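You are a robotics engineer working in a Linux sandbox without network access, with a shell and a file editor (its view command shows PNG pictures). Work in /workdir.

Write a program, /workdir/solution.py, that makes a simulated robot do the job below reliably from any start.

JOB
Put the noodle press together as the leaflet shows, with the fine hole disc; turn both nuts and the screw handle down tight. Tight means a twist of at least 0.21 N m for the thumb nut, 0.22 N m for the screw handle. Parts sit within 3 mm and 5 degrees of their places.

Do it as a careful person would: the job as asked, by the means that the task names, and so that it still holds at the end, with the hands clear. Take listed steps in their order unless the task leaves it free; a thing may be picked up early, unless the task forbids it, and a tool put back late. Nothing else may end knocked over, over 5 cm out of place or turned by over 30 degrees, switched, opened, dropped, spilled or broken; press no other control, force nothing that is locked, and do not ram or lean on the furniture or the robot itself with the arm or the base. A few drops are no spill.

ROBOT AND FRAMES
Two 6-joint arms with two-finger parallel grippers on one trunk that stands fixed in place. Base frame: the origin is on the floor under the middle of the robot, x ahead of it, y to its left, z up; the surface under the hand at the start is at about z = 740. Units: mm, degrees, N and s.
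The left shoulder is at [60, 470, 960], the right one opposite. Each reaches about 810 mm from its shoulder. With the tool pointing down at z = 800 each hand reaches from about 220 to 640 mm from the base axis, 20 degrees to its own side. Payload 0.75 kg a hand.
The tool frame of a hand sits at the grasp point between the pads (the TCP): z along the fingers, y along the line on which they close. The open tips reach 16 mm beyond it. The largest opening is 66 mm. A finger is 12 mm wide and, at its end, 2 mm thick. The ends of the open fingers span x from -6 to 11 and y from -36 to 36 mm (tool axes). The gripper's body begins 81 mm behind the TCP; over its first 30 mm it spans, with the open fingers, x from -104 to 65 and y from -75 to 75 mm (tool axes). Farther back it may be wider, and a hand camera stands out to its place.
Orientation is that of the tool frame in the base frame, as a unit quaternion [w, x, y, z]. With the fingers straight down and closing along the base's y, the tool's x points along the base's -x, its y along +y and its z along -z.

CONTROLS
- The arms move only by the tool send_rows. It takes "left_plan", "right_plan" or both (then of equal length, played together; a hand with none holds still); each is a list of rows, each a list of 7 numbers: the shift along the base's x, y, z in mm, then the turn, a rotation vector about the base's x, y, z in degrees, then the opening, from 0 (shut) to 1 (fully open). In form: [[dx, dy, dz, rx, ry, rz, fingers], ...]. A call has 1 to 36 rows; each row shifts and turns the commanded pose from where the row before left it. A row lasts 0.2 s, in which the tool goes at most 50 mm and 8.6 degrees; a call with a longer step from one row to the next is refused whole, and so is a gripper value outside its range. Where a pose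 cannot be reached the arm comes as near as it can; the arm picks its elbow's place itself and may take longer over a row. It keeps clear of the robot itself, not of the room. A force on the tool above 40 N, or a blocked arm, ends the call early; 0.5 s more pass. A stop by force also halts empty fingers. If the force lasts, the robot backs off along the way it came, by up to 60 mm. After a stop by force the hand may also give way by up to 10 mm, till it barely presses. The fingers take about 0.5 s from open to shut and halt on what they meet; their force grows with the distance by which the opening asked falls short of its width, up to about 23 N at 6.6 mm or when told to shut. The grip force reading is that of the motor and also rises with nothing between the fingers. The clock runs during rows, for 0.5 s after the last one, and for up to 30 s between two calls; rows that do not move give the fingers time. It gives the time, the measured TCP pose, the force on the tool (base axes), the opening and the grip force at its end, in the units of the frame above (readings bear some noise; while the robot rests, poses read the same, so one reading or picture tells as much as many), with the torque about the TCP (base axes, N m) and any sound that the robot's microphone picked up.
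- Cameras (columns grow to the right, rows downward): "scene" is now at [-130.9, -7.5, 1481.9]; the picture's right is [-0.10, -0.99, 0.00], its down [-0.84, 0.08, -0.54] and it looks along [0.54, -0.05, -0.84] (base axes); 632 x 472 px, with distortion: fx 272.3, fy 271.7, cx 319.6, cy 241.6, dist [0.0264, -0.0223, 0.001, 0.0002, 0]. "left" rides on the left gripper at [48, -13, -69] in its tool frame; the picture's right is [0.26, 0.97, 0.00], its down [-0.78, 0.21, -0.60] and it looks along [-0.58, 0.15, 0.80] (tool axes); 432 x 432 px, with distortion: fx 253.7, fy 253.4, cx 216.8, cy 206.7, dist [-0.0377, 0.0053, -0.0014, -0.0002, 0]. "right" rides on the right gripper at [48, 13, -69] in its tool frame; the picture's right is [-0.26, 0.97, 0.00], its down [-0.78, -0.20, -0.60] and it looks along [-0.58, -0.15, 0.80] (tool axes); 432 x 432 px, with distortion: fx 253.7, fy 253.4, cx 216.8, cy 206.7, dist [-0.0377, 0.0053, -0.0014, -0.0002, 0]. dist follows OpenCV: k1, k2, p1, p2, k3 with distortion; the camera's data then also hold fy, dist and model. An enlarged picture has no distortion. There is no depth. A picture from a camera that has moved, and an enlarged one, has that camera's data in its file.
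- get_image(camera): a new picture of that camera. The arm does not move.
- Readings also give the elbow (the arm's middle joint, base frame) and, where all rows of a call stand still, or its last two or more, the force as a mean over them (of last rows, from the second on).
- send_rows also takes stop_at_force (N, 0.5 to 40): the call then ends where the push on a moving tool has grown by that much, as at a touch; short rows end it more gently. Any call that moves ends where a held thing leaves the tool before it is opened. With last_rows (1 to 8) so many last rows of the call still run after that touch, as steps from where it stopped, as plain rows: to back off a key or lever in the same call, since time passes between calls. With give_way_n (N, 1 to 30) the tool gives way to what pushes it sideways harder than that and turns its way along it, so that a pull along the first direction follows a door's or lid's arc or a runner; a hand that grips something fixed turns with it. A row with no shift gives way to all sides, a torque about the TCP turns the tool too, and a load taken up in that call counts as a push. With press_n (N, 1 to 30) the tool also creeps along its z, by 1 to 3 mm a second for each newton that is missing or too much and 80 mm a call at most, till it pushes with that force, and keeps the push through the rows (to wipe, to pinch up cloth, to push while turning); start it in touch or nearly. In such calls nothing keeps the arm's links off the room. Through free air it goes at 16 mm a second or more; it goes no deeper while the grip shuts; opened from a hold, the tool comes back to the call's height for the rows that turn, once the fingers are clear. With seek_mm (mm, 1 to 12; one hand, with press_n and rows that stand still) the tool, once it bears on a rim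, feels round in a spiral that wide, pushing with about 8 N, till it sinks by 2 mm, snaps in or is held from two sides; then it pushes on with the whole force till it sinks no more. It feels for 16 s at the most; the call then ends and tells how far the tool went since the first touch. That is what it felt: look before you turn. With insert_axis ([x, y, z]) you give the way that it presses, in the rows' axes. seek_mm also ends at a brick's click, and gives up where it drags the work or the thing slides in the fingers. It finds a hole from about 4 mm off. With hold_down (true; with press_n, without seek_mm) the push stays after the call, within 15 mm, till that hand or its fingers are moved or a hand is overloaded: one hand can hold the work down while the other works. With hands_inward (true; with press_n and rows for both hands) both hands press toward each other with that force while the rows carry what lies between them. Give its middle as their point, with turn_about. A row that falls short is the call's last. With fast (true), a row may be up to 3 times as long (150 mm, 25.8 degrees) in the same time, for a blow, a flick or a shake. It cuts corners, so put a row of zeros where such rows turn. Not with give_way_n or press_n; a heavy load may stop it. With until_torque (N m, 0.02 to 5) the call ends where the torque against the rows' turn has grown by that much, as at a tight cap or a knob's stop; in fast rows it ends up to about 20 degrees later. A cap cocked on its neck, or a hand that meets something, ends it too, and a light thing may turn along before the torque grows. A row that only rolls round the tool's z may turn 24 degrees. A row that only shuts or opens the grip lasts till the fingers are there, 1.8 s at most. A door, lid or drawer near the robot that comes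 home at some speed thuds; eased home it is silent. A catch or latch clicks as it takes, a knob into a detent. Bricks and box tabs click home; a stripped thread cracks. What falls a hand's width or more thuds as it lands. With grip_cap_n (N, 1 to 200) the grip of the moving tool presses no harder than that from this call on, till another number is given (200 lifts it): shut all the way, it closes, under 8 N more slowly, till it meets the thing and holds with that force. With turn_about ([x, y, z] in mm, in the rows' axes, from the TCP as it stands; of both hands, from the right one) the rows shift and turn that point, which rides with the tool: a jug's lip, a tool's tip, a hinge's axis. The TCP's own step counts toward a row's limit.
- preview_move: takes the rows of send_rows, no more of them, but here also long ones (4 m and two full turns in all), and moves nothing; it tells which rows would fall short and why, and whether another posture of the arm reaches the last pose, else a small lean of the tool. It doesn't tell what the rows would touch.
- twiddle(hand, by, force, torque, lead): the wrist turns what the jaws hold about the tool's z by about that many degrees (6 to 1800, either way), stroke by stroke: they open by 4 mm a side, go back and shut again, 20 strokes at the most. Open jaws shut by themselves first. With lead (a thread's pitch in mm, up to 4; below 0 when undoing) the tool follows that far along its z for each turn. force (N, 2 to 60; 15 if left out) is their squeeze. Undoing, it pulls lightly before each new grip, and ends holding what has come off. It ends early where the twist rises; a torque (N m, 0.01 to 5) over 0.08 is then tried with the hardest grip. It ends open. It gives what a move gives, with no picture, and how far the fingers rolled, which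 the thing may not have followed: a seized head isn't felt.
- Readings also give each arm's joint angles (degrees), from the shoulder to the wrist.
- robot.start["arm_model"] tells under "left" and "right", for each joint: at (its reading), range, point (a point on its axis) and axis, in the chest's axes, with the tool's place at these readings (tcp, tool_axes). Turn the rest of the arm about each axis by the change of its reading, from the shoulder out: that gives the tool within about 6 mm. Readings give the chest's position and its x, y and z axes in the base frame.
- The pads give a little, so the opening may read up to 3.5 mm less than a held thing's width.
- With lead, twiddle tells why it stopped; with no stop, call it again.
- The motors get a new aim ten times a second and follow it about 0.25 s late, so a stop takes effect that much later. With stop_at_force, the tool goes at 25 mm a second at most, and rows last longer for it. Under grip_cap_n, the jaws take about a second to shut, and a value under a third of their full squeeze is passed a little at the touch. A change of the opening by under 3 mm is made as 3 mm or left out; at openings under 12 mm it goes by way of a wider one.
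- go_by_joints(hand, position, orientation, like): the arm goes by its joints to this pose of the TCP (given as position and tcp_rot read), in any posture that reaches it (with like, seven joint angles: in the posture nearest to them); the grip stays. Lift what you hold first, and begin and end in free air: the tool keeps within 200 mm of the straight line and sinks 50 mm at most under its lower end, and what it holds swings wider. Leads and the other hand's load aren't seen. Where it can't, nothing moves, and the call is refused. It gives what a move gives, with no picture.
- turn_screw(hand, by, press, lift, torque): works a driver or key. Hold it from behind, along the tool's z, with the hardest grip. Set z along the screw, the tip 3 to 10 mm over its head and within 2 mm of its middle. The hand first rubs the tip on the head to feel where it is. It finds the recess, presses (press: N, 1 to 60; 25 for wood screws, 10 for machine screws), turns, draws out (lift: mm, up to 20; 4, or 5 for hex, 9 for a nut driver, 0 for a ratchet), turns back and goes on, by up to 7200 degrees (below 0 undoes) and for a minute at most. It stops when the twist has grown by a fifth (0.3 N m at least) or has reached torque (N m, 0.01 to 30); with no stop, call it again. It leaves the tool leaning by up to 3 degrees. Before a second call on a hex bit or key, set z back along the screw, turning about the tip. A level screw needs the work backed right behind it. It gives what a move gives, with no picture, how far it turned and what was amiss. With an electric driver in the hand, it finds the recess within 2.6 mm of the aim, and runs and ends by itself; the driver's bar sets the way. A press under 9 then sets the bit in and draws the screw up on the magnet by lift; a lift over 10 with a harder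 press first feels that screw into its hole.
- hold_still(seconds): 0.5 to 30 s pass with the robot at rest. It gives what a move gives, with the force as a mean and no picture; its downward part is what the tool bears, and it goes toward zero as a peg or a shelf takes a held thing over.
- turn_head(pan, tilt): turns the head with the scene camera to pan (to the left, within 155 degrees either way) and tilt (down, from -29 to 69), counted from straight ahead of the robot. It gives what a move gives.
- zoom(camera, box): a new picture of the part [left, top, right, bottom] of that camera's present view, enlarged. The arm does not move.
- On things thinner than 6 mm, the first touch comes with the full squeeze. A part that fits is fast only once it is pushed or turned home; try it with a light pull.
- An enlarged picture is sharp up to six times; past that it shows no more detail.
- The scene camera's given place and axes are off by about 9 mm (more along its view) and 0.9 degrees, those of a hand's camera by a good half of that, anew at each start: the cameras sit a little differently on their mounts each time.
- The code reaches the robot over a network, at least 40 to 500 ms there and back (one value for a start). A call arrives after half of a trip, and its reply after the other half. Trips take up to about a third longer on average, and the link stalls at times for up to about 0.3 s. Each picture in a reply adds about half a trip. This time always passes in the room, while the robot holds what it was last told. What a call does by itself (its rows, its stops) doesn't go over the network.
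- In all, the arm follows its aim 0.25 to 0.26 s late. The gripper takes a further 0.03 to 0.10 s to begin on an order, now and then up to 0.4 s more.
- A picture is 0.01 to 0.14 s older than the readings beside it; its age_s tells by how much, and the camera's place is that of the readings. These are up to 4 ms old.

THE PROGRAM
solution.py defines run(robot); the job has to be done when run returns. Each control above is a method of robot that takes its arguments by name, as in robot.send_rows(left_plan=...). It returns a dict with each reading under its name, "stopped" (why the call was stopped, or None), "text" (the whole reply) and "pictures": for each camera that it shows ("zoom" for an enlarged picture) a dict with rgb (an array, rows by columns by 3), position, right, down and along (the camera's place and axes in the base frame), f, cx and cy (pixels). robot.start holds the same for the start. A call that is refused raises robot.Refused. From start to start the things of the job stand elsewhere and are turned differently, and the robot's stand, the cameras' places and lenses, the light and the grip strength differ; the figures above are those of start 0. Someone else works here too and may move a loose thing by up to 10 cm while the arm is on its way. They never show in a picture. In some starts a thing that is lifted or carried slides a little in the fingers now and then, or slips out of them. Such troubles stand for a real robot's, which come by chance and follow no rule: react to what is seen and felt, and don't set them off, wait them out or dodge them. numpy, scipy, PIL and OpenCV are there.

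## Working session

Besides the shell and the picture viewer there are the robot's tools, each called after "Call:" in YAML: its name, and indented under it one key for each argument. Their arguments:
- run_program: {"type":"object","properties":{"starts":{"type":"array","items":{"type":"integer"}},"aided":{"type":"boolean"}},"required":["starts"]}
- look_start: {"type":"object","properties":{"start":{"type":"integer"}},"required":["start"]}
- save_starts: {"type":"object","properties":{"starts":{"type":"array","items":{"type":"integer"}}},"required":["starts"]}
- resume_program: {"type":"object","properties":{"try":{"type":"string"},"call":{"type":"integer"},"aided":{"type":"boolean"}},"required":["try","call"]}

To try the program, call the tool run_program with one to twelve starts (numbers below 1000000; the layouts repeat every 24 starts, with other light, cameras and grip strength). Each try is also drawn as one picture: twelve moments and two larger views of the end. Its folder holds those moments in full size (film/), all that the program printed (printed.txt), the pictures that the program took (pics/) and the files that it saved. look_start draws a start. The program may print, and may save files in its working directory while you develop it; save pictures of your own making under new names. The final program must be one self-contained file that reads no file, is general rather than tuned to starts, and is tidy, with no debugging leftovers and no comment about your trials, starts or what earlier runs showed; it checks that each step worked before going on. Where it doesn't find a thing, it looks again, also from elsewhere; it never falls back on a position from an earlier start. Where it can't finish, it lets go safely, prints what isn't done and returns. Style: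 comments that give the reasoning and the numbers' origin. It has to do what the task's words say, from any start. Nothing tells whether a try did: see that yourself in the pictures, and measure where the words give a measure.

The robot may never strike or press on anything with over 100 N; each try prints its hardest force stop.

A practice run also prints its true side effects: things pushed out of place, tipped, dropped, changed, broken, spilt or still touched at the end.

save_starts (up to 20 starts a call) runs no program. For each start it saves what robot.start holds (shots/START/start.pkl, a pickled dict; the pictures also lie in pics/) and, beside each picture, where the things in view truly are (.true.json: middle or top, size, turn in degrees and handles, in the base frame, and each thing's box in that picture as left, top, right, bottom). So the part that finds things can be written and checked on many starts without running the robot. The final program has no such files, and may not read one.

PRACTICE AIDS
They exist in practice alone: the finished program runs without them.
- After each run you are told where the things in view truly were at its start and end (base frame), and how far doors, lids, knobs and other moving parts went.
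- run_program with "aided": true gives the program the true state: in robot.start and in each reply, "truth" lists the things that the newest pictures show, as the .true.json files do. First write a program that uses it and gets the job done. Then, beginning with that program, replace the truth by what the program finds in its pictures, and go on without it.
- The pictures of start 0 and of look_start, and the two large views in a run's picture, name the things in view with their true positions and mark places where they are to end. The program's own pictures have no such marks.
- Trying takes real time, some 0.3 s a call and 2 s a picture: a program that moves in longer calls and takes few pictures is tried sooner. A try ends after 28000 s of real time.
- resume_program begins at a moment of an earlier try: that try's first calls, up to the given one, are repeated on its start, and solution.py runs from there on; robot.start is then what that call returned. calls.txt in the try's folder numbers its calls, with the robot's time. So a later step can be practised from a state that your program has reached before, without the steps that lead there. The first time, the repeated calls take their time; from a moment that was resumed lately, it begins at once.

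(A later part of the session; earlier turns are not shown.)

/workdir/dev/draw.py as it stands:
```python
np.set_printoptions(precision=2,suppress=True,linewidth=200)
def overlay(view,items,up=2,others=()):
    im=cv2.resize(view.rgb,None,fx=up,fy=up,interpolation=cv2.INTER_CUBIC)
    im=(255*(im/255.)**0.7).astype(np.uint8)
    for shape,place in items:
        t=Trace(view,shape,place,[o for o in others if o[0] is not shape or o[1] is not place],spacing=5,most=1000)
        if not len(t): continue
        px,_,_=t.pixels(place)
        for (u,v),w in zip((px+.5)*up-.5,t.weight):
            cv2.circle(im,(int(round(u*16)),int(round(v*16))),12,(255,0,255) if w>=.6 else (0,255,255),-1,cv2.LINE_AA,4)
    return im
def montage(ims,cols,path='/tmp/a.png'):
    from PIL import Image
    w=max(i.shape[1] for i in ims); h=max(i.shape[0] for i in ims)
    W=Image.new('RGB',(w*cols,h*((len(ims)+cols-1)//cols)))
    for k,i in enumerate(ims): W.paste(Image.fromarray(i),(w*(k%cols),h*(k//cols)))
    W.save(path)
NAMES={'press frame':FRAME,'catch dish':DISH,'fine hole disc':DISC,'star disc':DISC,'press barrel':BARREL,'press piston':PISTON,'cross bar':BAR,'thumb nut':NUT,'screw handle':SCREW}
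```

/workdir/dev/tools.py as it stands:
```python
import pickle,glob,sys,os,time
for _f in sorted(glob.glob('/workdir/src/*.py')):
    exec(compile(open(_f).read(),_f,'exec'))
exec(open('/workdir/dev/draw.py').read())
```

```bash
cd /workdir && cat src/85_plan.py
```

```text
# ---------------------------------------------------------------- where to take a thing, and how to get it to its place

# hold is the tool's pose in the thing's frame. A plumb grip is one by which the wrist can screw the thing home;
# a backward one is left along the fingers, as there is no room above it.
Grip = collections.namedtuple("Grip", "hold width opening cost plumb backward", defaults=[False])
Move = collections.namedtuple("Move", "cost thing arm grip seat")
HOVER = 6.0  # the height over a rim from which a thing is lowered


def aimed(point, depth, tilt=0.0, lean=0.0, x=2.0):
    """The tool pose that has a point so deep between the fingers, tilted about the line on which they close
    and leaning across it. The pads' middle is 2 mm to the tool's +x."""
    turn = rot((lean, 0, 0)) @ rot((0, 180 - tilt, 0))
    return pose(point - turn @ (x, 0, TIP - depth), turn)


def grips(point, depth, width, opening, most, lean=0.0, base=pose(), cost=0.0, plumb=False):
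    """Grips at every tilt up to most. Tilting keeps the pads flat on upright walls, and adds to the reach."""
    return [Grip(base @ aimed(point, depth, tilt, lean), width, opening, cost + (tilt / 30) ** 2, plumb)
            for tilt in (*range(-50, 41, 10), 45, 50, 55) if abs(tilt) <= most]


def on_screw(x, z, yaw):
    """Frames at a point of the lying screw, in which a grip comes down on either flat side of the handle."""
    return [pose((x, 0, z), (side, 0, 0)) @ spun(yaw + turn) for side in (90, -90) for turn in (0, 180)]


GRIPS = {
    # The dish is too wide, so it is pinched by its wall. It hangs level when the fingers lean out with the
    # wall's inner side, by 21 degrees.
    DISH: grips((0, 46, 11.5), 6.5, 3.5, 12, 50, -21) + grips((0, -46, 11.5), 6.5, 3.5, 12, 50, 21),
    DISC: grips((0, 0, 2), 4, 51, WIDEST, 50),
    BARREL: grips((0, 0, 44), 9, 50, WIDEST, 55),
    PISTON: grips((0, 0, 65), 9, 17.8, 40, 55),
    # Far away, the bar can only be had by its round boss, with the fingers pointing outward.
    BAR: [grip for x in (0, -25, 25, -50, 50) for grip in grips((x, 0, 8.5), 4.5, 30, 44, 40, cost=abs(x) / 12)]
         + [grip for yaw in range(30, 151, 20) for grip in grips((0, 0, 20), 2, 28, 42, 40, base=spun(yaw), cost=6)],
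    NUT: [Grip(aimed((0, 0, 10), 4.5, x=0), 29.7, 46, 0, True), *grips((0, 0, 10), 4.5, 29.7, 46, 55)],
    # The screw can swing between fingers that hold its handle by the ends. By its shank, or by one half of
    # the handle, it is only carried.
    SCREW: [grip for base in on_screw(0, 90, 90) for grip in grips((0, 0, 0), 6.5, 62, WIDEST, 30, base=base, plumb=True)]
           + [grip for base in on_screw(0, 44, 90) for grip in grips((0, 0, 0), 7, 12, 30, 55, base=base)]
           + [grip for base in on_screw(-21, 90, 0) + on_screw(21, 90, 0)
              for grip in grips((0, 0, 0), 5.5, 18, 34, 55, base=base, cost=3)],
}


def spins(kind):
    """The turns about its own axis that leave a thing looking the same."""
    return range(0, 360, kind.period or 10)


def way_out(tool, backward=False):
    """The steepest direction in which the fingers leave a thing without brushing it, or else straight back."""
    return -tool[:3, 2] if backward else unit(UP - tool[:3, 1] * tool[2, 1])


def released(grip):
    """The opening that lets go."""
    return min(grip.width + 12, grip.opening)


class Seat(collections.namedtuple("Seat", "parent local gate lift drop sideways plumb", defaults=(0, 35, 0, 0, False))):
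    """Where a thing is to go: a pose on a parent (None for the table). Over that, in mm: gate is the rim that
    it has to pass, lift the height over the rim from which the hand first looks, and drop where it is let go.
    sideways is how far it has to come in from the side."""

    @property
    def place(self):
        return self.local if self.parent is None else self.parent.place @ self.local

    def turned(self, kind, angle):
        middle = apply(self.local, (0, 0, kind.shape.middle[2]))
        return self._replace(local=turned_about(self.local, middle, angle * UP))

    def way(self, hold):
        """The tool's poses on the way in; the last but one hovers over the rim."""
        place = self.place
        tool = place @ hold
        way = [shifted(tool, (self.gate + HOVER) * UP), shifted(tool, self.drop * UP)]
        if self.sideways:
            side = self.parent.place[:3, 1]
            side = self.sideways * side * np.sign(side @ (tool - place)[:3, 3]) + 6 * UP
            way = [shifted(way[0], side), shifted(way[0], side / 3)] + way
        return [shifted(way[0], self.lift * UP)] + way


def in_line(held):
    """Whether a screw with this pose in the tool's frame points along the fingers."""
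    return norm(swing(-held[:3, 2], UP)) < 5


def folding(arm, frame, held, obstacles):
    """The strain and the tool's poses of swinging the screw upright between the fingers, which hold it by the ends
    of its handle. Its shank goes under the cross bar's edge, and the hand rises round that edge."""
    def at(angle, clear=0.0, back=0.0):
        along = rot(angle * np.cross(UP, out)) @ UP
        across = np.cross(np.cross(UP, out), along)
        # The shank, of radius 6, bears on the edge 18 mm from its tip.
        return pose(edge + (72 + back) * along + (6 + clear) * across - turn @ apply(held, HANDLE), turn)

    shank, options = -held[:3, 2], []
    start = np.degrees(np.arctan2(abs(shank[0]), shank[2]))
    for side in (1, -1):
        out, edge = side * frame.place[:3, 1], apply(frame.place, (0, side * 15, BAR_SEAT))
        turn = rot((0, 0, bearing(out * np.sign(shank[0])))) @ rot((0, 180, 0))
        way = [at(start, 10, 40), at(start, 10), *map(at, np.linspace(start, 0, int(start / 6) + 2)), at(0, 10), at(0, 10, 60)]
        options.append((arm.strain([way[0], *way[1::3]], obstacles), way))
    return min(options, key=rating)


class Planner:
    """Chooses hand, grip and turn for taking one thing somewhere. others are the kinds and poses of the rest."""

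    def __init__(self, rig, thing, others=None):
        self.rig, self.thing, self.kind = rig, thing, thing.kind
        self.others = rig.layout(but=[thing]) if others is None else others
        self.obstacles = Obstacles(self.others)
        self.grips = sorted(GRIPS[self.kind], key=lambda grip: grip.cost)
        self._takes = {}

    def take(self, arm, grip, place):
        """The least strain with which this grip takes the thing from a place, and the grip so turned."""
        key = arm, id(grip), place.tobytes()
        if key not in self._takes:
            base = self.rig.ground(apply(place, [self.kind.shape.middle]), stands=False)[0]
            # The tips stay off the ground, at the cost of a shallower grip. Only for a disc they go right down.
            floor, shallow = (TABLE + base, 8) if self.kind is DISC else (TABLE + base + 1.5, 3)
            options = [(np.inf, None)]
            for backward in (False, True):
                for spin in spins(self.kind):
                    tool = place @ spun(spin) @ grip.hold
                    sunk = max(0, floor - lowest_tip(tool, grip.opening))
                    if tool[2, 2] < -0.45 and sunk < shallow:
                        tool = shifted(tool, sunk * UP)
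                        way = [shifted(tool, by * way_out(tool, backward)) for by in (60, 25, 4 if base else 0)]
                        cost = arm.strain(way, self.obstacles, grip.opening, least=1 if base else 3)
                        # Fingers that close on a slope roll a lying thing away.
                        options.append((cost + sunk / 2 + 5 * abs(tool[2, 1]),
                                        grip._replace(hold=inv(place) @ tool, backward=backward)))
                self._takes[key] = min(options, key=rating)
                if self._takes[key][1]:
                    break
        return self._takes[key]

    def options(self, arms, place=None):
        """Cost, hand and grip for each way to take the thing: from a place, or as it is now."""
        holder = self.thing.parent
        if place is None and holder in self.rig.arms:
            return [(0.0, holder, holder.hold)] * (holder in arms)
        place = self.thing.place if place is None else place
        takes = ((arm, *self.take(arm, grip, place)) for grip in self.grips for arm in arms)
        return ((cost + grip.cost, arm, grip) for arm, cost, grip in takes if grip)

    def takers(self):
        return [arm for arm in self.rig.arms if any(self.options([arm]))]

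    def strain(self, arm, grip, seat):
        """The strain of taking the thing, so held, down to the seat just as that is turned."""
        way = seat.way(grip.hold)
        way[-1] = shifted(way[-1], (3 if seat.parent else 7) * UP)  # at the very end the fingers may touch
        back = [shifted(way[-1], by * way_out(way[-1], True)) for by in (20, 45) if seat.sideways]
        # Beside the ring there is just room for the shut fingers; as they open, one may brush it.
        cost = arm.strain(way + back, self.obstacles, grip.width if seat.sideways else released(grip), least=1)
        if np.isfinite(cost):
            # Up to the seat itself, the thing needs room of its own.
            load = [moved_balls(tool @ inv(grip.hold), self.kind.balls) for tool in way[:-2 if seat.parent else None]]
            if self.obstacles.room(np.vstack(load), table=False) > (4 if seat.parent else 18):
                return cost
        return np.inf

    def put(self, arm, grip, seat):
        """The least strain with which the thing, so held, goes to the seat, and the seat so turned."""
        if seat.plumb and not grip.plumb:
            return np.inf, None
        if seat.plumb and self.kind is SCREW and not in_line(inv(grip.hold)):
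            cost = folding(arm, seat.parent, inv(grip.hold), self.obstacles)[0]
            return cost, seat if np.isfinite(cost) else None
        angles = spins(self.kind) if seat.parent and self.kind is not SCREW else range(0, 360, 20)
        seats = [seat.turned(self.kind, angle) for angle in angles]
        return min([(np.inf, None), *((self.strain(arm, grip, seat), seat) for seat in seats)], key=rating)

    def putters(self, seat, arms):
        return [arm for arm in arms if any(self.put(arm, grip, seat)[1] for grip in self.grips)]

    def direct(self, seat, arms, place=None):
        """The best move straight to the seat; None if there is none."""
        best = None
        for cost, arm, grip in self.options(arms, place):
            if best and grip.cost > best.cost:
                break
            if not best or cost < best.cost:
                more, turned = self.put(arm, grip, seat)
                if turned and (not best or cost + more < best.cost):
                    best = Move(cost + more, self.thing, arm, grip, turned)
        return best

    def aside(self, toward, onward):
        """The best move to a free spot on the table, near one of these arms. onward tells what it would cost
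        to go on from a pose there, or None if that pose will not do."""
        def beyond(point, arms):
            return min(max(norm((point - arm.link.shoulder)[:2]) - 470, 0) for arm in arms)

        def promise(spot):
            room = self.obstacles.room(np.array([[*spot, radius]]), table=False, enough=60)
            return np.inf if room < 15 else (1.5 * beyond(spot, toward) + beyond(spot, takers) - 2 * room
                                             + 0.1 * norm(spot - self.thing.middle))

        takers = self.takers()
        if not takers:
            return None
        lying = self.kind.lying(0, 0)
        lying = shifted(lying, -apply(lying, self.kind.shape.middle) * (1, 1, 0))
        radius = np.ptp(apply(lying, self.kind.balls[:, :3])[:, :2], axis=0).min() / 2
        spots = grid(np.arange(self.rig.near + 30 + radius, 600, 35), np.arange(-560, 561, 35), [TABLE + 10])
        moves = []
        for spot in sorted(spots, key=promise)[:90]:
            seat = Seat(None, shifted(lying, spot * (1, 1, 0)))
            # A first guess at the turn spares most of the search for a move.
            move = any(onward(seat.turned(self.kind, angle).place) is not None
                       for angle in range(0, max(self.kind.period, 1), 60)) and self.direct(seat, takers)
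            if move and apply(move.seat.place, self.kind.balls[:, :3])[:, 0].min() > self.rig.near + 20:
                more = onward(move.seat.place)
                moves += [] if more is None else [move._replace(cost=move.cost + more)]
            if len(moves) == 3:
                break
        return min(moves, key=lambda move: move.cost, default=None)

    def route(self, seat, arms):
        """The move to the seat, or else one to a spot from which another hand or grip gets the thing there."""
        def onward(place):
            move = self.direct(seat, putters, place)
            return move and move.cost

        move = self.direct(seat, arms)
        if move:
            return move
        putters = self.putters(seat, arms)
        return self.aside(putters, onward) if putters else None


def make_room(rig, thing, seat, arms, movable):
    """A move that takes away one of the movable parts, if that part keeps the thing from its seat."""
    def distance(other):
        return min(norm((other.middle - point)[:2]) for point in (thing.middle, seat.place[:3, 3]))

    for other in sorted((other for other in movable if distance(other) < 220), key=distance):
        rest = rig.layout(but=[thing, other])
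        if Planner(rig, thing, rest).route(seat, arms):
            def onward(place):
                middle = apply(place, other.shape.middle)
                return 0 if min(norm((middle - point)[:2]) for point in (thing.middle, seat.place[:3, 3])) > 220 else None

            move = Planner(rig, other).aside(rig.arms, onward)
            if move:
                return move
    return None


# ---------------------------------------------------------------- bringing the frame within reach

# path holds the frame's poses; in_way the loose parts that lie on it.
Haul = collections.namedtuple("Haul", "cost arm post path in_way hold")
PINCH = 96.0  # where a post is pinched: just over the bridge, as low as the fingers get


def workable(arm, frame, margin=0.0):
    """Whether this arm's wrist gets upright over both studs and over the screw, even margin mm farther out."""
    for point in ((0, 0, BOSS_TOP + 115), (-STUD, 0, STUD_TOP + 42), (STUD, 0, STUD_TOP + 42)):
        point = apply(frame, point)
        out = unit((point - arm.link.shoulder) * (1, 1, 0))
        q = arm.solve(pose(point + margin * out, rot((0, 0, bearing(out))) @ rot((0, 180, 0))))
        if q is None or spare(q) < 3:
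            return False
    return True


def towed(frame, post, step):
    """The frame's pose after one post is pulled by a small step. It trails like a cart, held back by the friction
    under its base, which on average acts 62 mm from the middle."""
    across = np.cross(UP, frame[:3, 0]) * post
    turn = np.degrees(across @ step / (62 ** 2 + post ** 2))
    return shifted(turned_about(frame, apply(frame, (post, 0, 0)), turn * UP), step)


def hauls(rig, arm, frame, movable):
    """All pulls on a post, straight or curved, that make the frame workable for this arm and keep it off what
    must stay; each as short as can be, and also drawn out by 4, 8 and 12 cm."""
    base = np.c_[grid(np.linspace(-85, 85, 9), np.linspace(-55, 55, 6), [8]), np.full(54, 10)]
    fixed = Obstacles(rig.layout(but=[thing for thing in rig.things if thing.root is frame or thing in movable]))
    loose = {thing: Obstacles([(thing.kind, thing.place)]) for thing in movable}
    at_start = fixed.room(moved_balls(frame.place, base), table=False)
    for post, aside, bend in itertools.product((-STUD, STUD), range(-80, 81, 10), (0, -2, 2, -4, 4)):
        way = bearing(arm.link.shoulder - apply(frame.place, (post, 0, 0))) + aside
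        # A frame that is pushed by its rear post would jack-knife.
        pushed = max(0, 0.3 - np.sign(post) * np.cos(np.radians(way - yaw_of(frame.place))))
        path, overhang, beyond = [frame.place], 0, 0
        while len(path) < 42 and beyond <= 12:
            path = path + [towed(path[-1], post, 10 * rot((0, 0, way + bend * len(path)))[:, 0])]
            balls = moved_balls(path[-1], base)
            overhang = max(overhang, rig.near - balls[:, 0].min())  # a corner may stand out over the table's edge
            if fixed.room(balls, table=False) < min(at_start - 1 + len(path), 14) or overhang > 35:
                break
            if workable(arm, path[-1], 12):
                if beyond % 4 == 0:
                    lane = np.vstack([moved_balls(place, base) for place in path[::-3]])
                    in_way = [thing for thing in movable if loose[thing].room(lane, table=False) < 15]
                    cost = len(path) / 8 + len(in_way) + 4 * pushed + overhang / 15 + abs(bend) / 6
                    yield Haul(cost, arm, post, path, in_way, None)
                beyond += 1


def layout_after(rig, frame, place, but=()):
    """The kinds and poses of the things, with the frame and what it bears moved to a place."""
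    move = place @ inv(frame.place)
    return [(thing.kind, move @ thing.place if thing.root is frame else thing.place)
            for thing in rig.things if thing not in but]


def pinches(rig, haul, frame):
    """The same haul with its best hold on the post, as the tool's pose at the start; None if there is none."""
    arm, best = haul.arm, None
    poses = [haul.path[k] for k in (0, len(haul.path) // 2, -1)]
    posts = [apply(place, (haul.post, 0, PINCH)) for place in poses]
    pull = unit(posts[-1] - posts[0])
    scenes = [Obstacles(layout_after(rig, frame, place, haul.in_way)) for place in poses]
    for yaw, tilt in itertools.product(range(0, 360, 15), (-55, -45, 35, 45, 55)):
        tool = upright(*posts[0], yaw) @ aimed((0, 0, 0), 11, tilt)
        # Pulled along the line on which the fingers close, the post cannot creep out between them.
        cost = haul.cost + 3 * (1 - (tool[:3, 1] @ pull) ** 2)
        if best is None or cost < best.cost:
            for post, scene in zip(posts, scenes):
                there = shifted(tool, post - posts[0])
                cost += arm.strain([shifted(there, by * way_off(tool)) for by in (40, 20, 0)], scene, 36) / 3
                if np.isinf(cost):
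                    break
            if cost < (best.cost if best else np.inf):
                best = haul._replace(cost=cost, hold=tool)
    return best


def way_off(tool):
    """The direction in which tilted fingers leave an upright post."""
    return unit(unit(-tool[:3, 2] * (1, 1, 0)) + 0.4 * UP)


def choice_of_hauls(rig, arm, frame, movable):
    """The hauls that this arm can pinch, the easiest first, and of those that end alike only one."""
    ends = []
    for haul in sorted(hauls(rig, arm, frame, movable), key=rating)[:250]:
        if all(norm(gap(haul.path[-1], end) * (1, 1, 0, 0, 0, 2.5)) > 35 for end in ends):
            haul = pinches(rig, haul, frame)
            if haul:
                ends.append(haul.path[-1])
                # What the frame would shut in has to go first as well.
                shut_in = [thing for thing in movable if thing not in haul.in_way and not Planner(
                    rig, thing, layout_after(rig, frame, haul.path[-1], [thing, *haul.in_way])).takers()]
                yield haul._replace(in_way=haul.in_way + shut_in)


def out_of_way(rig, frame, haul, thing):
    """A move that takes a part off the frame's path, to where the hauling arm gets at it afterwards."""
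    def onward(place):
        if lane.room(moved_balls(place, thing.kind.balls), table=False) > 25:
            for grip in later.grips:
                cost = later.take(haul.arm, grip, place)[0] + grip.cost
                if np.isfinite(cost):
                    return cost
        return None

    lane = Obstacles([(FRAME, place) for place in haul.path[::-2]])
    later = Planner(rig, thing, layout_after(rig, frame, haul.path[-1], [thing]))
    return Planner(rig, thing).aside([haul.arm], onward)
```

```bash
cd /workdir && cat dev/log.py dev/harness.py dev/show.py; cat tools/build.sh; ls runs/034_start6 | head -30
```

```text
# ======== DEV LOGGING ========
def _wrap(name,before=None,after=None,owner=None):
    G=globals(); f=getattr(owner,name) if owner else G[name]
    def g(*a,**k):
        if before: before(*a,**k)
        r=f(*a,**k)
        if after: after(r,*a,**k)
        return r
    setattr(owner,name,g) if owner else G.__setitem__(name,g)
def T(): return '[%d t=%.0f]'%(SPY.n,SPY.t)
def tr(thing): truth(thing.kind.name,'frame')
EV=[]
def ev(s): EV.append(s)
_wrap('pick',lambda rig,a,t,g:print(T(),'PICK',t.name,a.hand,'from',t.place[:3,3],'tilt %.0f'%tilt_of(t.place@g.hold@pose(turn=(180,0,0))),'w',g.width,'back',g.backward),
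      lambda r,rig,a,t,g:print(T(),'  picked',a.reading('opening'),a.reading('finger_force'),'in hand',gap(inv(g.hold),t.local)))
_wrap('lay_down',lambda rig,a,s:(print(T(),'LAY',a.load.name,s.place[:3,3]),ev('lay '+a.load.name)))
_wrap('set_down',lambda rig,a:(print(T(),'SETDOWN',a.load.name),ev('SETDOWN '+a.load.name)))
_wrap('bring',lambda rig,a,s:print(T(),'BRING',a.load.name))
_wrap('drag',lambda rig,f,h:(print(T(),'HAUL',h.arm.hand,h.post,len(h.path),gap(h.path[0],h.path[-1]),[t.name for t in h.in_way]),ev('haul %s %d'%(h.arm.hand,10*len(h.path)))),lambda r,rig,f,h:(print(T(),'  hauled',gap(h.path[-1],f.place)),truth('frame','dish')))
_wrap('line_up',None,lambda r,rig,arm,seat,w:print(T(),'  lined',gap(seat.way(inv(arm.load.local))[-2],arm.place)))
_wrap('push',None,lambda r,arm,*a,**k:print('    push short',r,arm.reading('ft_force')),Arm)
_wrap('let_go',lambda arm,parent,*a:print(T(),'  let go',arm.load.name,parent and (inv(parent.place)@arm.load.place)[:3,3],'tilt %.1f'%tilt_of(arm.load.place),'tool',parent and (inv(parent.place)@arm.place)[:3,3]))
def _insp(r,rig,arm,thing,*a,**k):
    print(T(),'  inspected',thing.name,thing.local[:3,3],'tilt %.1f'%tilt_of(thing.local),'world',gap(thing.root.place,thing.place)[:2]); tr(thing)
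    ev('%s@%.1f'%(thing.name,norm(thing.local[:2,3])))
_wrap('inspect',None,_insp)
_wrap('insert',None,lambda r,rig,arm,seat,w:print(T(),'  inserted'))
_wrap('take_again',None,lambda r,rig,arm,thing,seat:print(T(),'  stroke',thing.name,np.array(misfit(thing,seat)),'off',gap(arm.place,over_thread(arm,thing)),'open',arm.reading('opening'),arm.reading('finger_force')))
_tighten=tighten
def tighten(arm,idle):
    ser=[]; f=arm.follow
    def note():
        y=''
        if 'now' in SPY.__dict__ and os.environ.get('YAW','1'):
            SPY.zoom(camera=arm.hand,box=[100,150,330,380]); c=[t for t in SPY.now if t['name'] in('thumb nut','screw handle')]
            if c: y='/%.0f'%min(c,key=lambda t:norm((arm.place[:3,3]-t['centre'])[:2]))['yaw']
        ser.append('%.0f:%.2f%s'%(arm.q[5],arm.twist,y))
    def follow(*a,**k):
        r=f(*a,**k); note(); return r
    note(); arm.follow=follow
    try: r=_tighten(arm,idle)
    finally: del arm.follow
    note()
    print(T(),'  TWIST %.2f idle %.2f'%(r,idle),arm.reading('opening'),arm.reading('finger_force'),' '.join(ser)); ev('%.2f'%r)
    return r
_wrap('fold',None,lambda r,rig,arm,f:print(T(),'  folded %.1f'%norm(swing(-arm.load.local[:3,2],UP)),apply(arm.load.local,HANDLE)))
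_wrap('advance',lambda job,thing,*a:checkpoint(job,thing.name),lambda r,job,thing,s,w:(print(T(),'ADVANCED',thing.name,r,np.array(misfit(thing,s))),r and ev('['+thing.name+']')),Job)
_wrap('rehearse',None,lambda r,job,h=None:print('  rehearsed',h and (h.arm.hand,len(h.path)),r[0],'%.1f'%r[1]),Job)
_wrap('wake',None,lambda r,job:print(T(),'WOKE near',job.rig.near,'missing',[t.name for t in job.loose+[job.leaflet] if t not in job.rig.things]),Job)
_wrap('forget',lambda rig,t:print(T(),'  FORGET',t.name,t.place[:3,3]),None,Rig)
_wrap('back_out',lambda rig,a:(print(T(),'  BACK OUT'),ev('backout')),None,Rig)
_wrap('sweep',lambda job,t,*a:(print(T(),'  SWEEP',t.name),ev('sweep')),None,Job)
_wrap('put_aside',lambda job,a:print(T(),'  PUT ASIDE'),None,Job)
_ti=Trouble.__init__
def _trouble(self,*a):
    _ti(self,*a); print(T(),'TROUBLE',*a); ev('!%d %s'%(SPY.n,*a))
Trouble.__init__=_trouble
_hc=hole_count
def hole_count(*a):
    n=_hc(*a); print('    holes',n); return n
_init=Job.__init__
def _remember(job,robot):
    global JOB
    JOB=job; _init(job,robot)
Job.__init__=_remember
def _end(job):
    say('; '.join(EV)[-1500:])
    say(T(),'END cpu %.0f rss %d'%(time.process_time(),resource.getrusage(resource.RUSAGE_SELF).ru_maxrss/1024),'pending',[s[0].name for s in job.pending()])
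_run=run
def run(robot):
    try: _run(spy(robot))
    except Exception:
        print(traceback.format_exc()); checkpoint(JOB,'CRASH'); raise
    finally: _end(JOB)
def resume(robot,path):
    spy(robot); job=restore(path)
    def go():
        try: job.build()
        except Trouble as t: print('Giving up',t)
        job.leave()
    try: guarded(job,go)
    finally: _end(job)
# ======== DEV HARNESS ========
import pickle,time,os,traceback,json,resource,builtins
exec(open('/workdir/dev/draw.py').read())
LOGF=None
def print(*a,**k):
    global LOGF
    LOGF=LOGF or open('log.txt','a',buffering=1)
    builtins.print(*a,**k,file=LOGF)
def say(*a): builtins.print(*a,flush=True); print(*a)
class Spy:
    def __init__(s,robot): s._r=robot; s.start=robot.start; s.n=0; s.truth={}; s.t=0; s._note(robot.start); s.f=open('readings.txt','a',buffering=1)
    def _note(s,r):
        s.t=r.get('time',s.t)
        if r.get('truth'): s.now=r['truth']; s.truth.update({t['name']+(str(i) if 'nut' in t['name'] else ''):t for i,t in enumerate(r['truth'])})
    def __getattr__(s,name):
        f=getattr(s._r,name)
        if name=='Refused': return f
        def g(**kw):
            s.n+=1; r=f(**kw); s._note(r)
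            if name!='zoom':
                h='left' if 'left_plan' in kw else 'right'
                s.f.write(json.dumps([s.n,s.t,h,len(kw.get(h+'_plan',[])),*[r.get(h+'_'+k) for k in('position','joint angles','ft_force','torque','opening','finger_force')],r.get('stopped')])+'\n')
            if r.get('stopped'): print('  !! stop at call',s.n,name,r['stopped'])
            if 'heard' in r.get('text','').lower(): print('  !! sound at',s.n,[l for l in r['text'].split('\n') if 'heard' in l.lower()])
            return r
        return g
SPY=None; LOGV=[]
_fitted=Rig.fitted
def fitted(self,*a,**k):
    f=_fitted(self,*a,**k); LOGV[:]=[f]; return f
Rig.fitted=fitted
_observe=Rig.observe
def observe(self,view,node,*a,**k):
    before=node.place; cam=view.camera
    ok=_observe(self,view,node,*a,**k); f=LOGV[-1]
    name=getattr(node,'name','fingers'); d=gap(before,f.place)
    tr=''
    if "now" in SPY.__dict__ and node not in self.arms:
        T=[t for t in SPY.now if NAMES.get(t['name']) is node.kind]
        if T:
            t=min(T,key=lambda t:norm(node.middle-t['centre'])); tr=' err %s tilt %.1f/%s'%(np.round(node.middle-t['centre'],1),tilt_of(node.place),t.get('tilt'))
    print('    [%d] %s sees %-7s %s sc %.2f n %d sur %.1f d %s%s'%(SPY.n,cam.name,name,'ok' if ok else 'NO',f.score,f.count,f.surprise,np.round(d,1),tr))
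    os.makedirs('ov',exist_ok=True); big=view.width>700
    if not big or not os.path.exists('ov/%04d.pkl'%SPY.n) or not ok:
        pickle.dump(dict(jpg=cv2.imencode('.jpg',view.rgb,[cv2.IMWRITE_JPEG_QUALITY,95])[1],f=view.f,cx=view.cx,cy=view.cy,place=view.place,cam=cam.name,
            things=[(t.kind.name,t.place) for t in self.things],jaws=[(a.opening,a.place) for a in self.arms],name=name,fit=f.place,ok=ok,prior=before,
            spread=self.belief.expect(node,cam)[1],truth=SPY.__dict__.get('now')),open('ov/%04d.pkl'%SPY.n,'wb'))
    return ok
Rig.observe=observe
_settle=Arm.settle
def settle(self,tool,*a,**k):
    n=SPY.n; _settle(self,tool,*a,**k); print('    settle %s in %d: %s'%(self.hand,SPY.n-n,gap(self.place,tool)))
Arm.settle=settle
def _globals():
    return {k:v for k,v in globals().items() if isinstance(v,(Kind,type)) and getattr(v,'__module__',None)==Kind.__module__}
def checkpoint(job,label=''):
    G=_globals(); ids={id(v):k for k,v in G.items()}; ids.update({id(v.shape):k+'.shape' for k,v in G.items() if isinstance(v,Kind)})
    class P(pickle.Pickler):
        def persistent_id(s,o): return 'robot' if o is job.rig.robot else ids.get(id(o))
    job.rig.last={k:v for k,v in job.rig.last.items() if k!='pictures'}
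    with open('ck_%d.pkl'%SPY.n,'wb') as f: P(f).dump(job)
    print('== checkpoint',SPY.n,label,'t=%.0f cpu=%.0f'%(SPY.t,time.process_time()))
def restore(path):
    class U(pickle.Unpickler):
        def persistent_load(s,k): return SPY if k=='robot' else eval(k)
    job=U(open(path,'rb')).load(); SPY.n=int(path.split('_')[-1][:-4])
    r0=[a.read for a in job.rig.arms]
    job.rig.call('hold_still',seconds=0.5)
    print('restored; arms off by',[gap(r,a.read) for r,a in zip(r0,job.rig.arms)])
    return job
def spy(robot):
    global SPY
    SPY=Spy(robot); return SPY
def truth(*names):
    for t in SPY.__dict__.get('now',[]):
        if any(n in t['name'].split() for n in names) and t['centre'][2]>758 or t['centre'][2]<700: print('    TRUTH',*[v for k,v in t.items() if k not in('box','size')])
def guarded(job,f):
    try: f()
    except Exception:
        checkpoint(job,'CRASH'); raise
np.set_printoptions(precision=1,suppress=True,linewidth=200)
# usage: show.py run call [call...]  -> /tmp/a.png with overlays
exec(open('/workdir/dev/tools.py').read())
K={k.name:k for k in list(globals().values()) if isinstance(k,Kind)}
class C: place=np.eye(4); arm=None
ims=[]; up=float(os.environ.get('UP',1)); d=glob.glob('/workdir/runs/'+sys.argv[1]+'*')[0]
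for n in sys.argv[2:]:
    e=pickle.load(open(d+'/ov/%04d.pkl'%int(n),'rb')); C.place=e['place']
    v=View(dict(rgb=cv2.imdecode(e['jpg'],1),f=e['f'],cx=e['cx'],cy=e['cy']),C)
    it=[(K[k].shape,p) for k,p in e['things']]+[(jaws(o),p) for o,p in e['jaws']]
    im=overlay(v,[] if os.environ.get('RAW') else it,up,it); cv2.putText(im,'%s %s %s'%(n,e['name'],e['ok']),(3,14),0,.5,(255,0,0),1); ims.append(im)
montage(ims,min(len(ims),int(os.environ.get('COLS',3))))
#!/usr/bin/env python3
import glob,sys,os
os.chdir('/workdir')
s='\n\n\n'.join(open(f).read().strip('\n') for f in sorted(glob.glob('src/*.py'))+sys.argv[1:])+'\n'
exec(compile(s,'s','exec'),{'__name__':'s'}); open('solution.py','w').write(s); print(s.count('\n'),'lines')
calls.txt
ck_1022.pkl
ck_1042.pkl
ck_108.pkl
ck_1101.pkl
ck_1123.pkl
ck_1182.pkl
ck_1233.pkl
ck_1281.pkl
ck_134.pkl
ck_1346.pkl
ck_1407.pkl
ck_1458.pkl
ck_1508.pkl
ck_216.pkl
ck_268.pkl
ck_320.pkl
ck_386.pkl
ck_440.pkl
ck_573.pkl
ck_621.pkl
ck_64.pkl
ck_693.pkl
ck_830.pkl
film
film.png
log.txt
ov
pics
printed.txt
```

```bash
cd /workdir && cat src/55_belief.py | sed -n 1,170p
```

```text
# ---------------------------------------------------------------- what is believed, and how surely

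class Belief:
    """One Kalman filter over the poses of all things, the cameras' mounts and the arms' errors.

    The readings are some degrees off, so only pictures tie a hand to a part. Every fit of a shape in a picture
    measures the pose between a camera and a thing, and corrects all that has a share in that pose.
    """

    def __init__(self):
        self.nodes, self.spread = [], np.zeros((0, 0))

    def add(self, node, size):
        self.nodes.append(node)
        self.spread = np.pad(self.spread, (0, size))
        return slice(len(self.spread) - size, len(self.spread))

    def rates(self, node, point):
        """How a node's pose, taken about that point, changes with the whole state."""
        out = np.zeros((6, len(self.spread)))
        while node is not None:
            out[:, node.slots] = lever(point - node.place[:3, 3]) @ node.rates()
            node = node.parent
        return out

    def between(self, node, other):
        """The same for the pose of one node as seen from another, and the covariance of that pose."""
        point = node.place[:3, 3]
        rates = self.rates(node, point) - self.rates(other, point)
        return rates, rates @ self.spread @ rates.T

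    def expect(self, node, camera):
        """As between, plus what a fit errs by of itself: 0.1 % of the distance, and 0.3 % along the sight line."""
        rates, spread = self.between(node, camera)
        sight = node.place[:3, 3] - camera.place[:3, 3]
        spread += np.diag(np.square([0.001 * norm(sight)] * 3 + [0.05] * 3))
        spread[:3, :3] += np.outer(sight, sight) * 0.003 ** 2
        return rates, spread

    def take(self, node, camera, fit):
        rates, spread = self.expect(node, camera)
        gain = self.spread @ rates.T @ np.linalg.inv(spread)
        change = gain @ gap(node.place, fit.place)
        self.spread -= gain @ (spread - fit.spread) @ gain.T
        self.spread = (self.spread + self.spread.T) / 2
        for each in self.nodes:
            each.correct(change[each.slots])


class Node:
    """A pose that is being estimated, relative to its parent (None for the room)."""

    def __init__(self, belief, parent, place, sigma):
        self.belief, self.slots = belief, belief.add(self, len(sigma))
        self.put(parent, place, sigma)

    @property
    def place(self):
        return self.local if self.parent is None else self.parent.place @ self.local

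    def rates(self):
        return np.eye(6) if self.parent is None else both_turned(self.parent.place)

    def correct(self, by):
        self.local = nudged(self.local, by)

    def put(self, parent, place, sigma, about=None):
        """Starts afresh at this pose in the room, from now on going with that parent."""
        self.parent, self.local = parent, place if parent is None else inv(parent.place) @ place
        self.belief.spread[self.slots] = self.belief.spread[:, self.slots] = 0
        self.loosen(sigma, about)

    def loosen(self, sigma, about=None):
        """Allows for a move of that size, along and round the axes of about (by default upright, at the node)."""
        about = pose(self.place[:3, 3]) if about is None else about
        rates = self.rates().T @ lever(self.place[:3, 3] - about[:3, 3]) @ both_turned(about)
        self.belief.spread[self.slots, self.slots] += rates @ np.diag(np.square(sigma)) @ rates.T


def flat(shift, turn=0.0):
    """The spread of something that stands on a level top."""
    return [shift, shift, 0.1, 0.1, 0.1, turn]


class Thing(Node):
    """raised is the height of what it was laid out on; refuted lists places where a near look did not find it."""

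    def __init__(self, belief, kind, name=None, raised=0.0):
        self.kind, self.shape, self.name = kind, kind.shape, name or kind.name
        self.raised, self.refuted, self.moved = raised, [], False
        super().__init__(belief, None, pose(), np.zeros(6))

    @property
    def root(self):
        """The lowest thing of the stack that this one belongs to."""
        return self.parent.root if isinstance(self.parent, Thing) else self

    @property
    def outline(self):
        return apply(self.place, self.kind.balls[:, :3])

    @property
    def middle(self):
        return apply(self.place, self.shape.middle)


class Camera(Node):
    def __init__(self, rig, name, arm, sigma):
        self.rig, self.name, self.arm = rig, name, arm
        picture = rig.last["pictures"][name]
        self.told, self.count = camera_pose(picture), 1
        if arm:
            self.told = inv(arm.read) @ self.told
        super().__init__(rig.belief, arm, arm.place @ self.told if arm else self.told, sigma)
        self.whole = View(picture, self)
        self.size = np.array([self.whole.width, self.whole.height], float)

    def sees(self, points, tool=None):
        """The points' pixels, and which of them are in the picture (with the tool there, if given)."""
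        self.whole.place = self.place if tool is None else tool @ self.local
        pixel = self.whole.project(points)
        return pixel, self.whole.inside(pixel, 6) & (self.whole.local(points)[:, 2] > 30)

    def enlarge(self, low, high):
        picture = self.rig.ask("zoom", camera=self.name, box=[float(v) for v in (*low, *high)])["pictures"]["zoom"]
        if self.arm:
            # The arm creeps, and the picture tells the reading of its own moment, more finely than a call does.
            # The mount that ties the two is the mean over all pictures.
            self.count += 1
            self.told = nudged(self.told, gap(self.told, inv(self.arm.called) @ camera_pose(picture)) / self.count)
            self.arm.note(camera_pose(picture) @ inv(self.told))
        return picture

    def shoot(self, points=None, margin=0.0):
        """A picture, enlarged (which also undistorts it) to show the points with so many mm round them."""
        middle = half = self.size / 2
        if points is not None:
            pixel, shown = self.sees(points)
            if shown.any():
                border = margin * self.whole.scale(points[shown].mean(0)) + 5
                low, high = (pixel.min(0) - border).clip(0, self.size), (pixel.max(0) + border).clip(0, self.size)
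                half = half * np.clip(((high - low) / self.size).max(), 1 / 6, 1)  # sharp up to six times
                middle = ((low + high) / 2).clip(half, self.size - half)
        return View(self.enlarge(middle - half, middle + half), self)

    def panorama(self, points, times=4.5):
        """One large picture of the points, blended from overlapping enlargements."""
        pixel = self.sees(points)[0]
        low, high = pixel.min(0).clip(0, self.size), pixel.max(0).clip(0, self.size)
        tile = self.size / times
        f, centre = self.whole.f * times, ((self.whole.cx, self.whole.cy) - low) * times
        size = tuple(int(v) for v in (high - low) * times)
        ramps = [np.minimum(np.arange(n), np.arange(n)[::-1]).clip(0, 40) for n in self.size[::-1]]
        feather = np.outer(*ramps).astype(np.float32)[..., None]
        total = np.zeros((*size[::-1], 4), np.float32)
        for corner in itertools.product(*(np.linspace(a, b - t, int((b - a - t) / (0.85 * t)) + 2)
                                          for a, b, t in zip(low, high, tile))):
            picture = self.enlarge(corner, corner + tile)
            scale = f / picture["f"]
            move = np.c_[np.eye(2) * scale, centre - scale * np.array([picture["cx"], picture["cy"]])]
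            left, top = move[:, 2].clip(0).astype(int)
            part = total[top:top + len(feather) + 20, left:left + len(feather[0]) + 20]
            move[:, 2] -= left, top
            part += cv2.warpAffine(np.dstack([picture["rgb"] * feather, feather]), move, part.shape[1::-1])
        total[..., :3] /= np.maximum(total[..., 3:], 1e-3)
        return View(dict(rgb=total[..., :3].astype(np.uint8), f=f, cx=centre[0], cy=centre[1]), self)
```

```bash
cd /workdir && grep -n "" runs/034_start6/log.txt | awk -F: '$1>0' | sed -n '/checkpoint 1022/,/checkpoint 1182/p' | cut -c1-200 | head -110
```

```text
583:== checkpoint 1022 dish t=1531 cpu=134
584:[1022 t=1531]   FORGET dish [ 462.1 -273.6  753.8]
585:[1022 t=1531] TROUBLE the dish is not where it was put
586:Trying again, as the dish is not where it was put.
587:    [1042] scene sees frame   ok sc 0.80 n 467 sur 0.2 d [ 1.  -0.4 -1.   0.   0.   0. ] err [ 5.   2.9 -0.3] tilt 0.0/0
588:    [1042] scene sees block   ok sc 0.84 n 183 sur 0.2 d [-0.6  0.6  0.9  0.   0.   0. ]
589:    [1042] scene sees disc    ok sc 0.97 n 72 sur 0.1 d [ 0.3  0.  -0.5  0.   0.   0. ] err [-106.2  269.2  -62.6] tilt 0.2/0
590:    [1042] scene sees dish    NO sc 0.44 n 222 sur 0.3 d [-0.9  0.4  0.8  0.  -0.  -3.5] err [3.5 4.1 0.5] tilt 0.0/0
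591:== checkpoint 1042 dish t=1531 cpu=136
592:[1042 t=1531] PICK dish right from [ 462.5 -271.9  754. ] tilt 53 w 3.5 back False
593:    [1045] right sees dish    ok sc 0.79 n 162 sur 0.5 d [-0.5 -1.3  1.1 -0.1 -0.  -1.4] err [3.  2.8 0.5] tilt 0.0/0
594:    [1047] right sees dish    ok sc 0.85 n 300 sur 0.4 d [-0.   0.4 -0.3  0.1  0.1  0.3] err [3.1 3.1 0.5] tilt 0.0/0
595:    settle right in 4: [ 0.2 -0.3  0.2 -0.2  0.3 -0.1]
596:    [1052] right sees dish    ok sc 0.86 n 312 sur 0.3 d [-0.3 -0.1 -0.2  0.   0.1  1.6] err [2.8 3.1 0.5] tilt 0.0/0
597:    settle right in 5: [ 0.9  0.2 -1.7  0.2  0.1  0.1]
598:    [1058] right sees dish    ok sc 0.83 n 309 sur 0.1 d [ 0.2 -0.   0.1  0.   0.  -0.2] err [3.  3.  0.5] tilt 0.1/0
599:    [1063] right sees dish    ok sc 0.79 n 144 sur 0.6 d [ 0.2 -0.1 -1.2 -0.4  0.7 -0.2] err [ 3.1  1.6 -0.2] tilt 0.7/2
600:[1063 t=1590]   picked 4.6 19.8 in hand [-1.6  1.4  1.5 -0.4  0.7 -0.7]
601:[1063 t=1590] BRING dish
602:[1063 t=1590]   BACK OUT
603:    [1066] right sees dish    ok sc 0.84 n 338 sur 2.0 d [-0.4 -0.3 -0.8 -1.   0.9 -0.7] err [3.2 1.8 0.2] tilt 1.2/1
604:    [1067] right sees frame   ok sc 0.75 n 341 sur 0.9 d [ 0.2 -0.7 -0.1  0.2  0.1  0. ] err [ 5.3  2.5 -0.3] tilt 0.1/0
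605:    [1069] right sees frame   ok sc 0.77 n 399 sur 1.6 d [ 0.1 -0.2 -0.1  0.2  0.2  0.1] err [ 5.5  2.3 -0.3] tilt 0.2/0
606:    [1071] right sees frame   ok sc 0.78 n 331 sur 0.3 d [-0.3  0.2  0.2 -0.  -0.  -0.2] err [ 5.3  2.4 -0.3] tilt 0.2/0
607:    [1073] right sees frame   ok sc 0.77 n 234 sur 1.0 d [-0.3  0.4 -0.1  0.  -0.2  0.2] err [ 5.   2.6 -0.3] tilt 0.1/0
608:    settle right in 2: [ 0.1 -0.3 -1.3 -0.  -0.  -0.2]
609:    [1076] right sees frame   ok sc 0.75 n 118 sur 1.0 d [-0.2 -0.3  0.2 -0.1 -0.1 -0.1] err [ 4.9  2.5 -0.3] tilt 0.1/0
610:    [1076] right sees dish    ok sc 0.61 n 109 sur 0.2 d [ 0.1  0.1 -0.1 -0.   0.   0. ] err [ 3.1  3.4 -0.6] tilt 0.3/0
611:[1076 t=1613]   lined [0.3 0.4 1.3 0.1 0.2 0.3]
612:    push short [-0.7 -0.6 -0.6] [-5.6, -5.8, 3.5]
613:[1077 t=1615]   let go dish [ 1.5  0.7 15.1] tilt 0.2 tool [-43.9  16.2  32.9]
614:[1080 t=1621]   inserted
615:[1080 t=1621]   FORGET dish [ 462.8 -273.3  753.7]
616:[1080 t=1621] TROUBLE the dish is not where it was put
617:Trying again, as the dish is not where it was put.
618:    [1101] scene sees frame   ok sc 0.79 n 469 sur 0.3 d [ 1.  -0.1 -1.  -0.1  0.   0. ] err [ 5.2  2.7 -0.3] tilt 0.1/0
619:    [1101] scene sees block   ok sc 0.85 n 183 sur 0.3 d [-0.8  0.8  1.1  0.1  0.1  0. ]
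620:    [1101] scene sees disc    ok sc 0.97 n 72 sur 0.0 d [ 0.3  0.  -0.5  0.   0.  -0.2] err [-106.2  269.2  -62.6] tilt 0.2/0
621:    [1101] scene sees dish    NO sc 0.44 n 222 sur 0.4 d [-1.   0.3  0.9  0.  -0.   3.9] err [3.6 4.3 0.5] tilt 0.0/0
622:== checkpoint 1101 dish t=1628 cpu=144
623:[1101 t=1628] PICK dish right from [ 464.6 -270.7  754. ] tilt 53 w 3.5 back False
624:[1101 t=1628]   BACK OUT
625:[1102 t=1646] TROUBLE there is no free way for the right hand
626:Trying again, as there is no free way for the right hand.
627:    [1123] scene sees frame   ok sc 0.79 n 467 sur 0.2 d [ 0.8 -0.2 -0.9 -0.   0.  -0. ] err [ 5.3  2.8 -0.4] tilt 0.1/0
628:    [1123] scene sees dish    ok sc 0.61 n 222 sur 0.0 d [-0.7  0.1  0.8  0.   0.  -1.9] err [3.4 4.2 0.5] tilt 0.0/0
629:    [1123] scene sees block   ok sc 0.86 n 183 sur 0.2 d [-0.6  0.6  1.   0.   0.   0. ]
630:    [1123] scene sees disc    ok sc 0.96 n 72 sur 0.0 d [ 0.3  0.  -0.5  0.   0.   0.2] err [-106.2  269.2  -62.6] tilt 0.2/0
631:== checkpoint 1123 dish t=1650 cpu=152
632:[1123 t=1650] PICK dish right from [ 464.4 -270.8  754. ] tilt 53 w 3.5 back False
633:    [1125] right sees dish    ok sc 0.81 n 97 sur 0.7 d [ 1.8 -0.7  0.5 -0.   0.  -5.1] err [4.4 3.9 0.5] tilt 0.1/0
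634:    [1127] right sees dish    ok sc 0.78 n 149 sur 0.1 d [-0.1  0.1  0.4 -0.   0.1  0.2] err [4.4 3.9 0.5] tilt 0.1/0
635:    settle right in 5: [ 0.4  0.7 -0.  -0.  -0.1  0.1]
636:    [1133] right sees dish    ok sc 0.80 n 176 sur 0.1 d [ 0.  -0.2  0.2 -0.   0.1 -0.4] err [4.4 3.8 0.5] tilt 0.1/0
637:    [1138] right sees dish    ok sc 0.77 n 98 sur 1.5 d [-0.1  1.2 -0.8 -0.3 -1.3 -0.2] err [ 4.4  3.  -0.1] tilt 1.1/2
638:[1138 t=1692]   picked 4.6 20.3 in hand [-1.1 -1.3 -0.4 -0.1  0.6  0.9]
639:[1138 t=1692] BRING dish
640:[1138 t=1692]   BACK OUT
641:    [1144] right sees dish    ok sc 0.93 n 356 sur 2.3 d [-0.5  0.  -0.9  0.   1.9  0.8] err [3.2 2.7 1.2] tilt 2.2/2
642:    [1145] right sees frame   ok sc 0.78 n 321 sur 1.5 d [-1.6  1.   0.9 -0.1  0.1 -0.1] err [ 4.8  3.3 -0.3] tilt 0.0/0
643:    [1147] right sees frame   ok sc 0.83 n 251 sur 0.5 d [ 0.3 -0.3 -0.5 -0.  -0.  -0.1] err [ 5.   3.2 -0.3] tilt 0.0/0
644:    [1149] right sees frame   ok sc 0.75 n 279 sur 0.7 d [-0.5  0.6  0.3  0.  -0.1  0.1] err [ 4.6  3.4 -0.3] tilt 0.0/0
645:    [1151] right sees frame   ok sc 0.76 n 265 sur 0.6 d [ 0.3 -0.3  0.5  0.1 -0.  -0.1] err [ 4.8  3.2 -0.2] tilt 0.0/0
646:    settle right in 5: [ 0.7  0.3  0.6  0.1 -0.2 -0.1]
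647:    [1157] right sees frame   ok sc 0.79 n 103 sur 0.4 d [ 0.  -0.1  0.3 -0.   0.   0. ] err [ 4.8  3.2 -0.2] tilt 0.0/0
648:    [1157] right sees dish    ok sc 0.75 n 69 sur 0.0 d [ 0.1  0.  -0.  -0.   0.  -0. ] err [ 4.4  2.4 -0.3] tilt 0.1/0
649:[1157 t=1743]   lined [-0.3  0.2 -0.5 -0.1  0.1  0.1]
650:    push short [-0.6  0.1 -1.2] [-4.4, -0.3, 3.1]
651:[1158 t=1745]   let go dish [ 0.3 -0.  15.7] tilt 0.1 tool [-44.7 -15.   31.8]
652:[1161 t=1751]   inserted
653:[1161 t=1751]   FORGET dish [ 462.8 -272.8  753.8]
654:[1161 t=1751] TROUBLE the dish is not where it was put
655:Trying again, as the dish is not where it was put.
656:    [1182] scene sees frame   ok sc 0.77 n 467 sur 0.4 d [ 1.1 -0.5 -1.  -0.   0.   0.2] err [ 5.1  3.1 -0.3] tilt 0.0/0
657:    [1182] scene sees block   ok sc 0.86 n 183 sur 0.2 d [-0.7  0.7  1.   0.   0.1  0. ]
658:    [1182] scene sees disc    ok sc 0.97 n 72 sur 0.0 d [ 0.3  0.  -0.5  0.  -0.  -0.1] err [-106.1  269.4  -62.7] tilt 0.2/0
659:    [1182] scene sees dish    NO sc 0.41 n 223 sur 0.3 d [-0.9  0.1  0.8  0.  -0.  -3.6] err [3.7 4.5 0.5] tilt 0.0/0
660:== checkpoint 1182 dish t=1756 cpu=161
```

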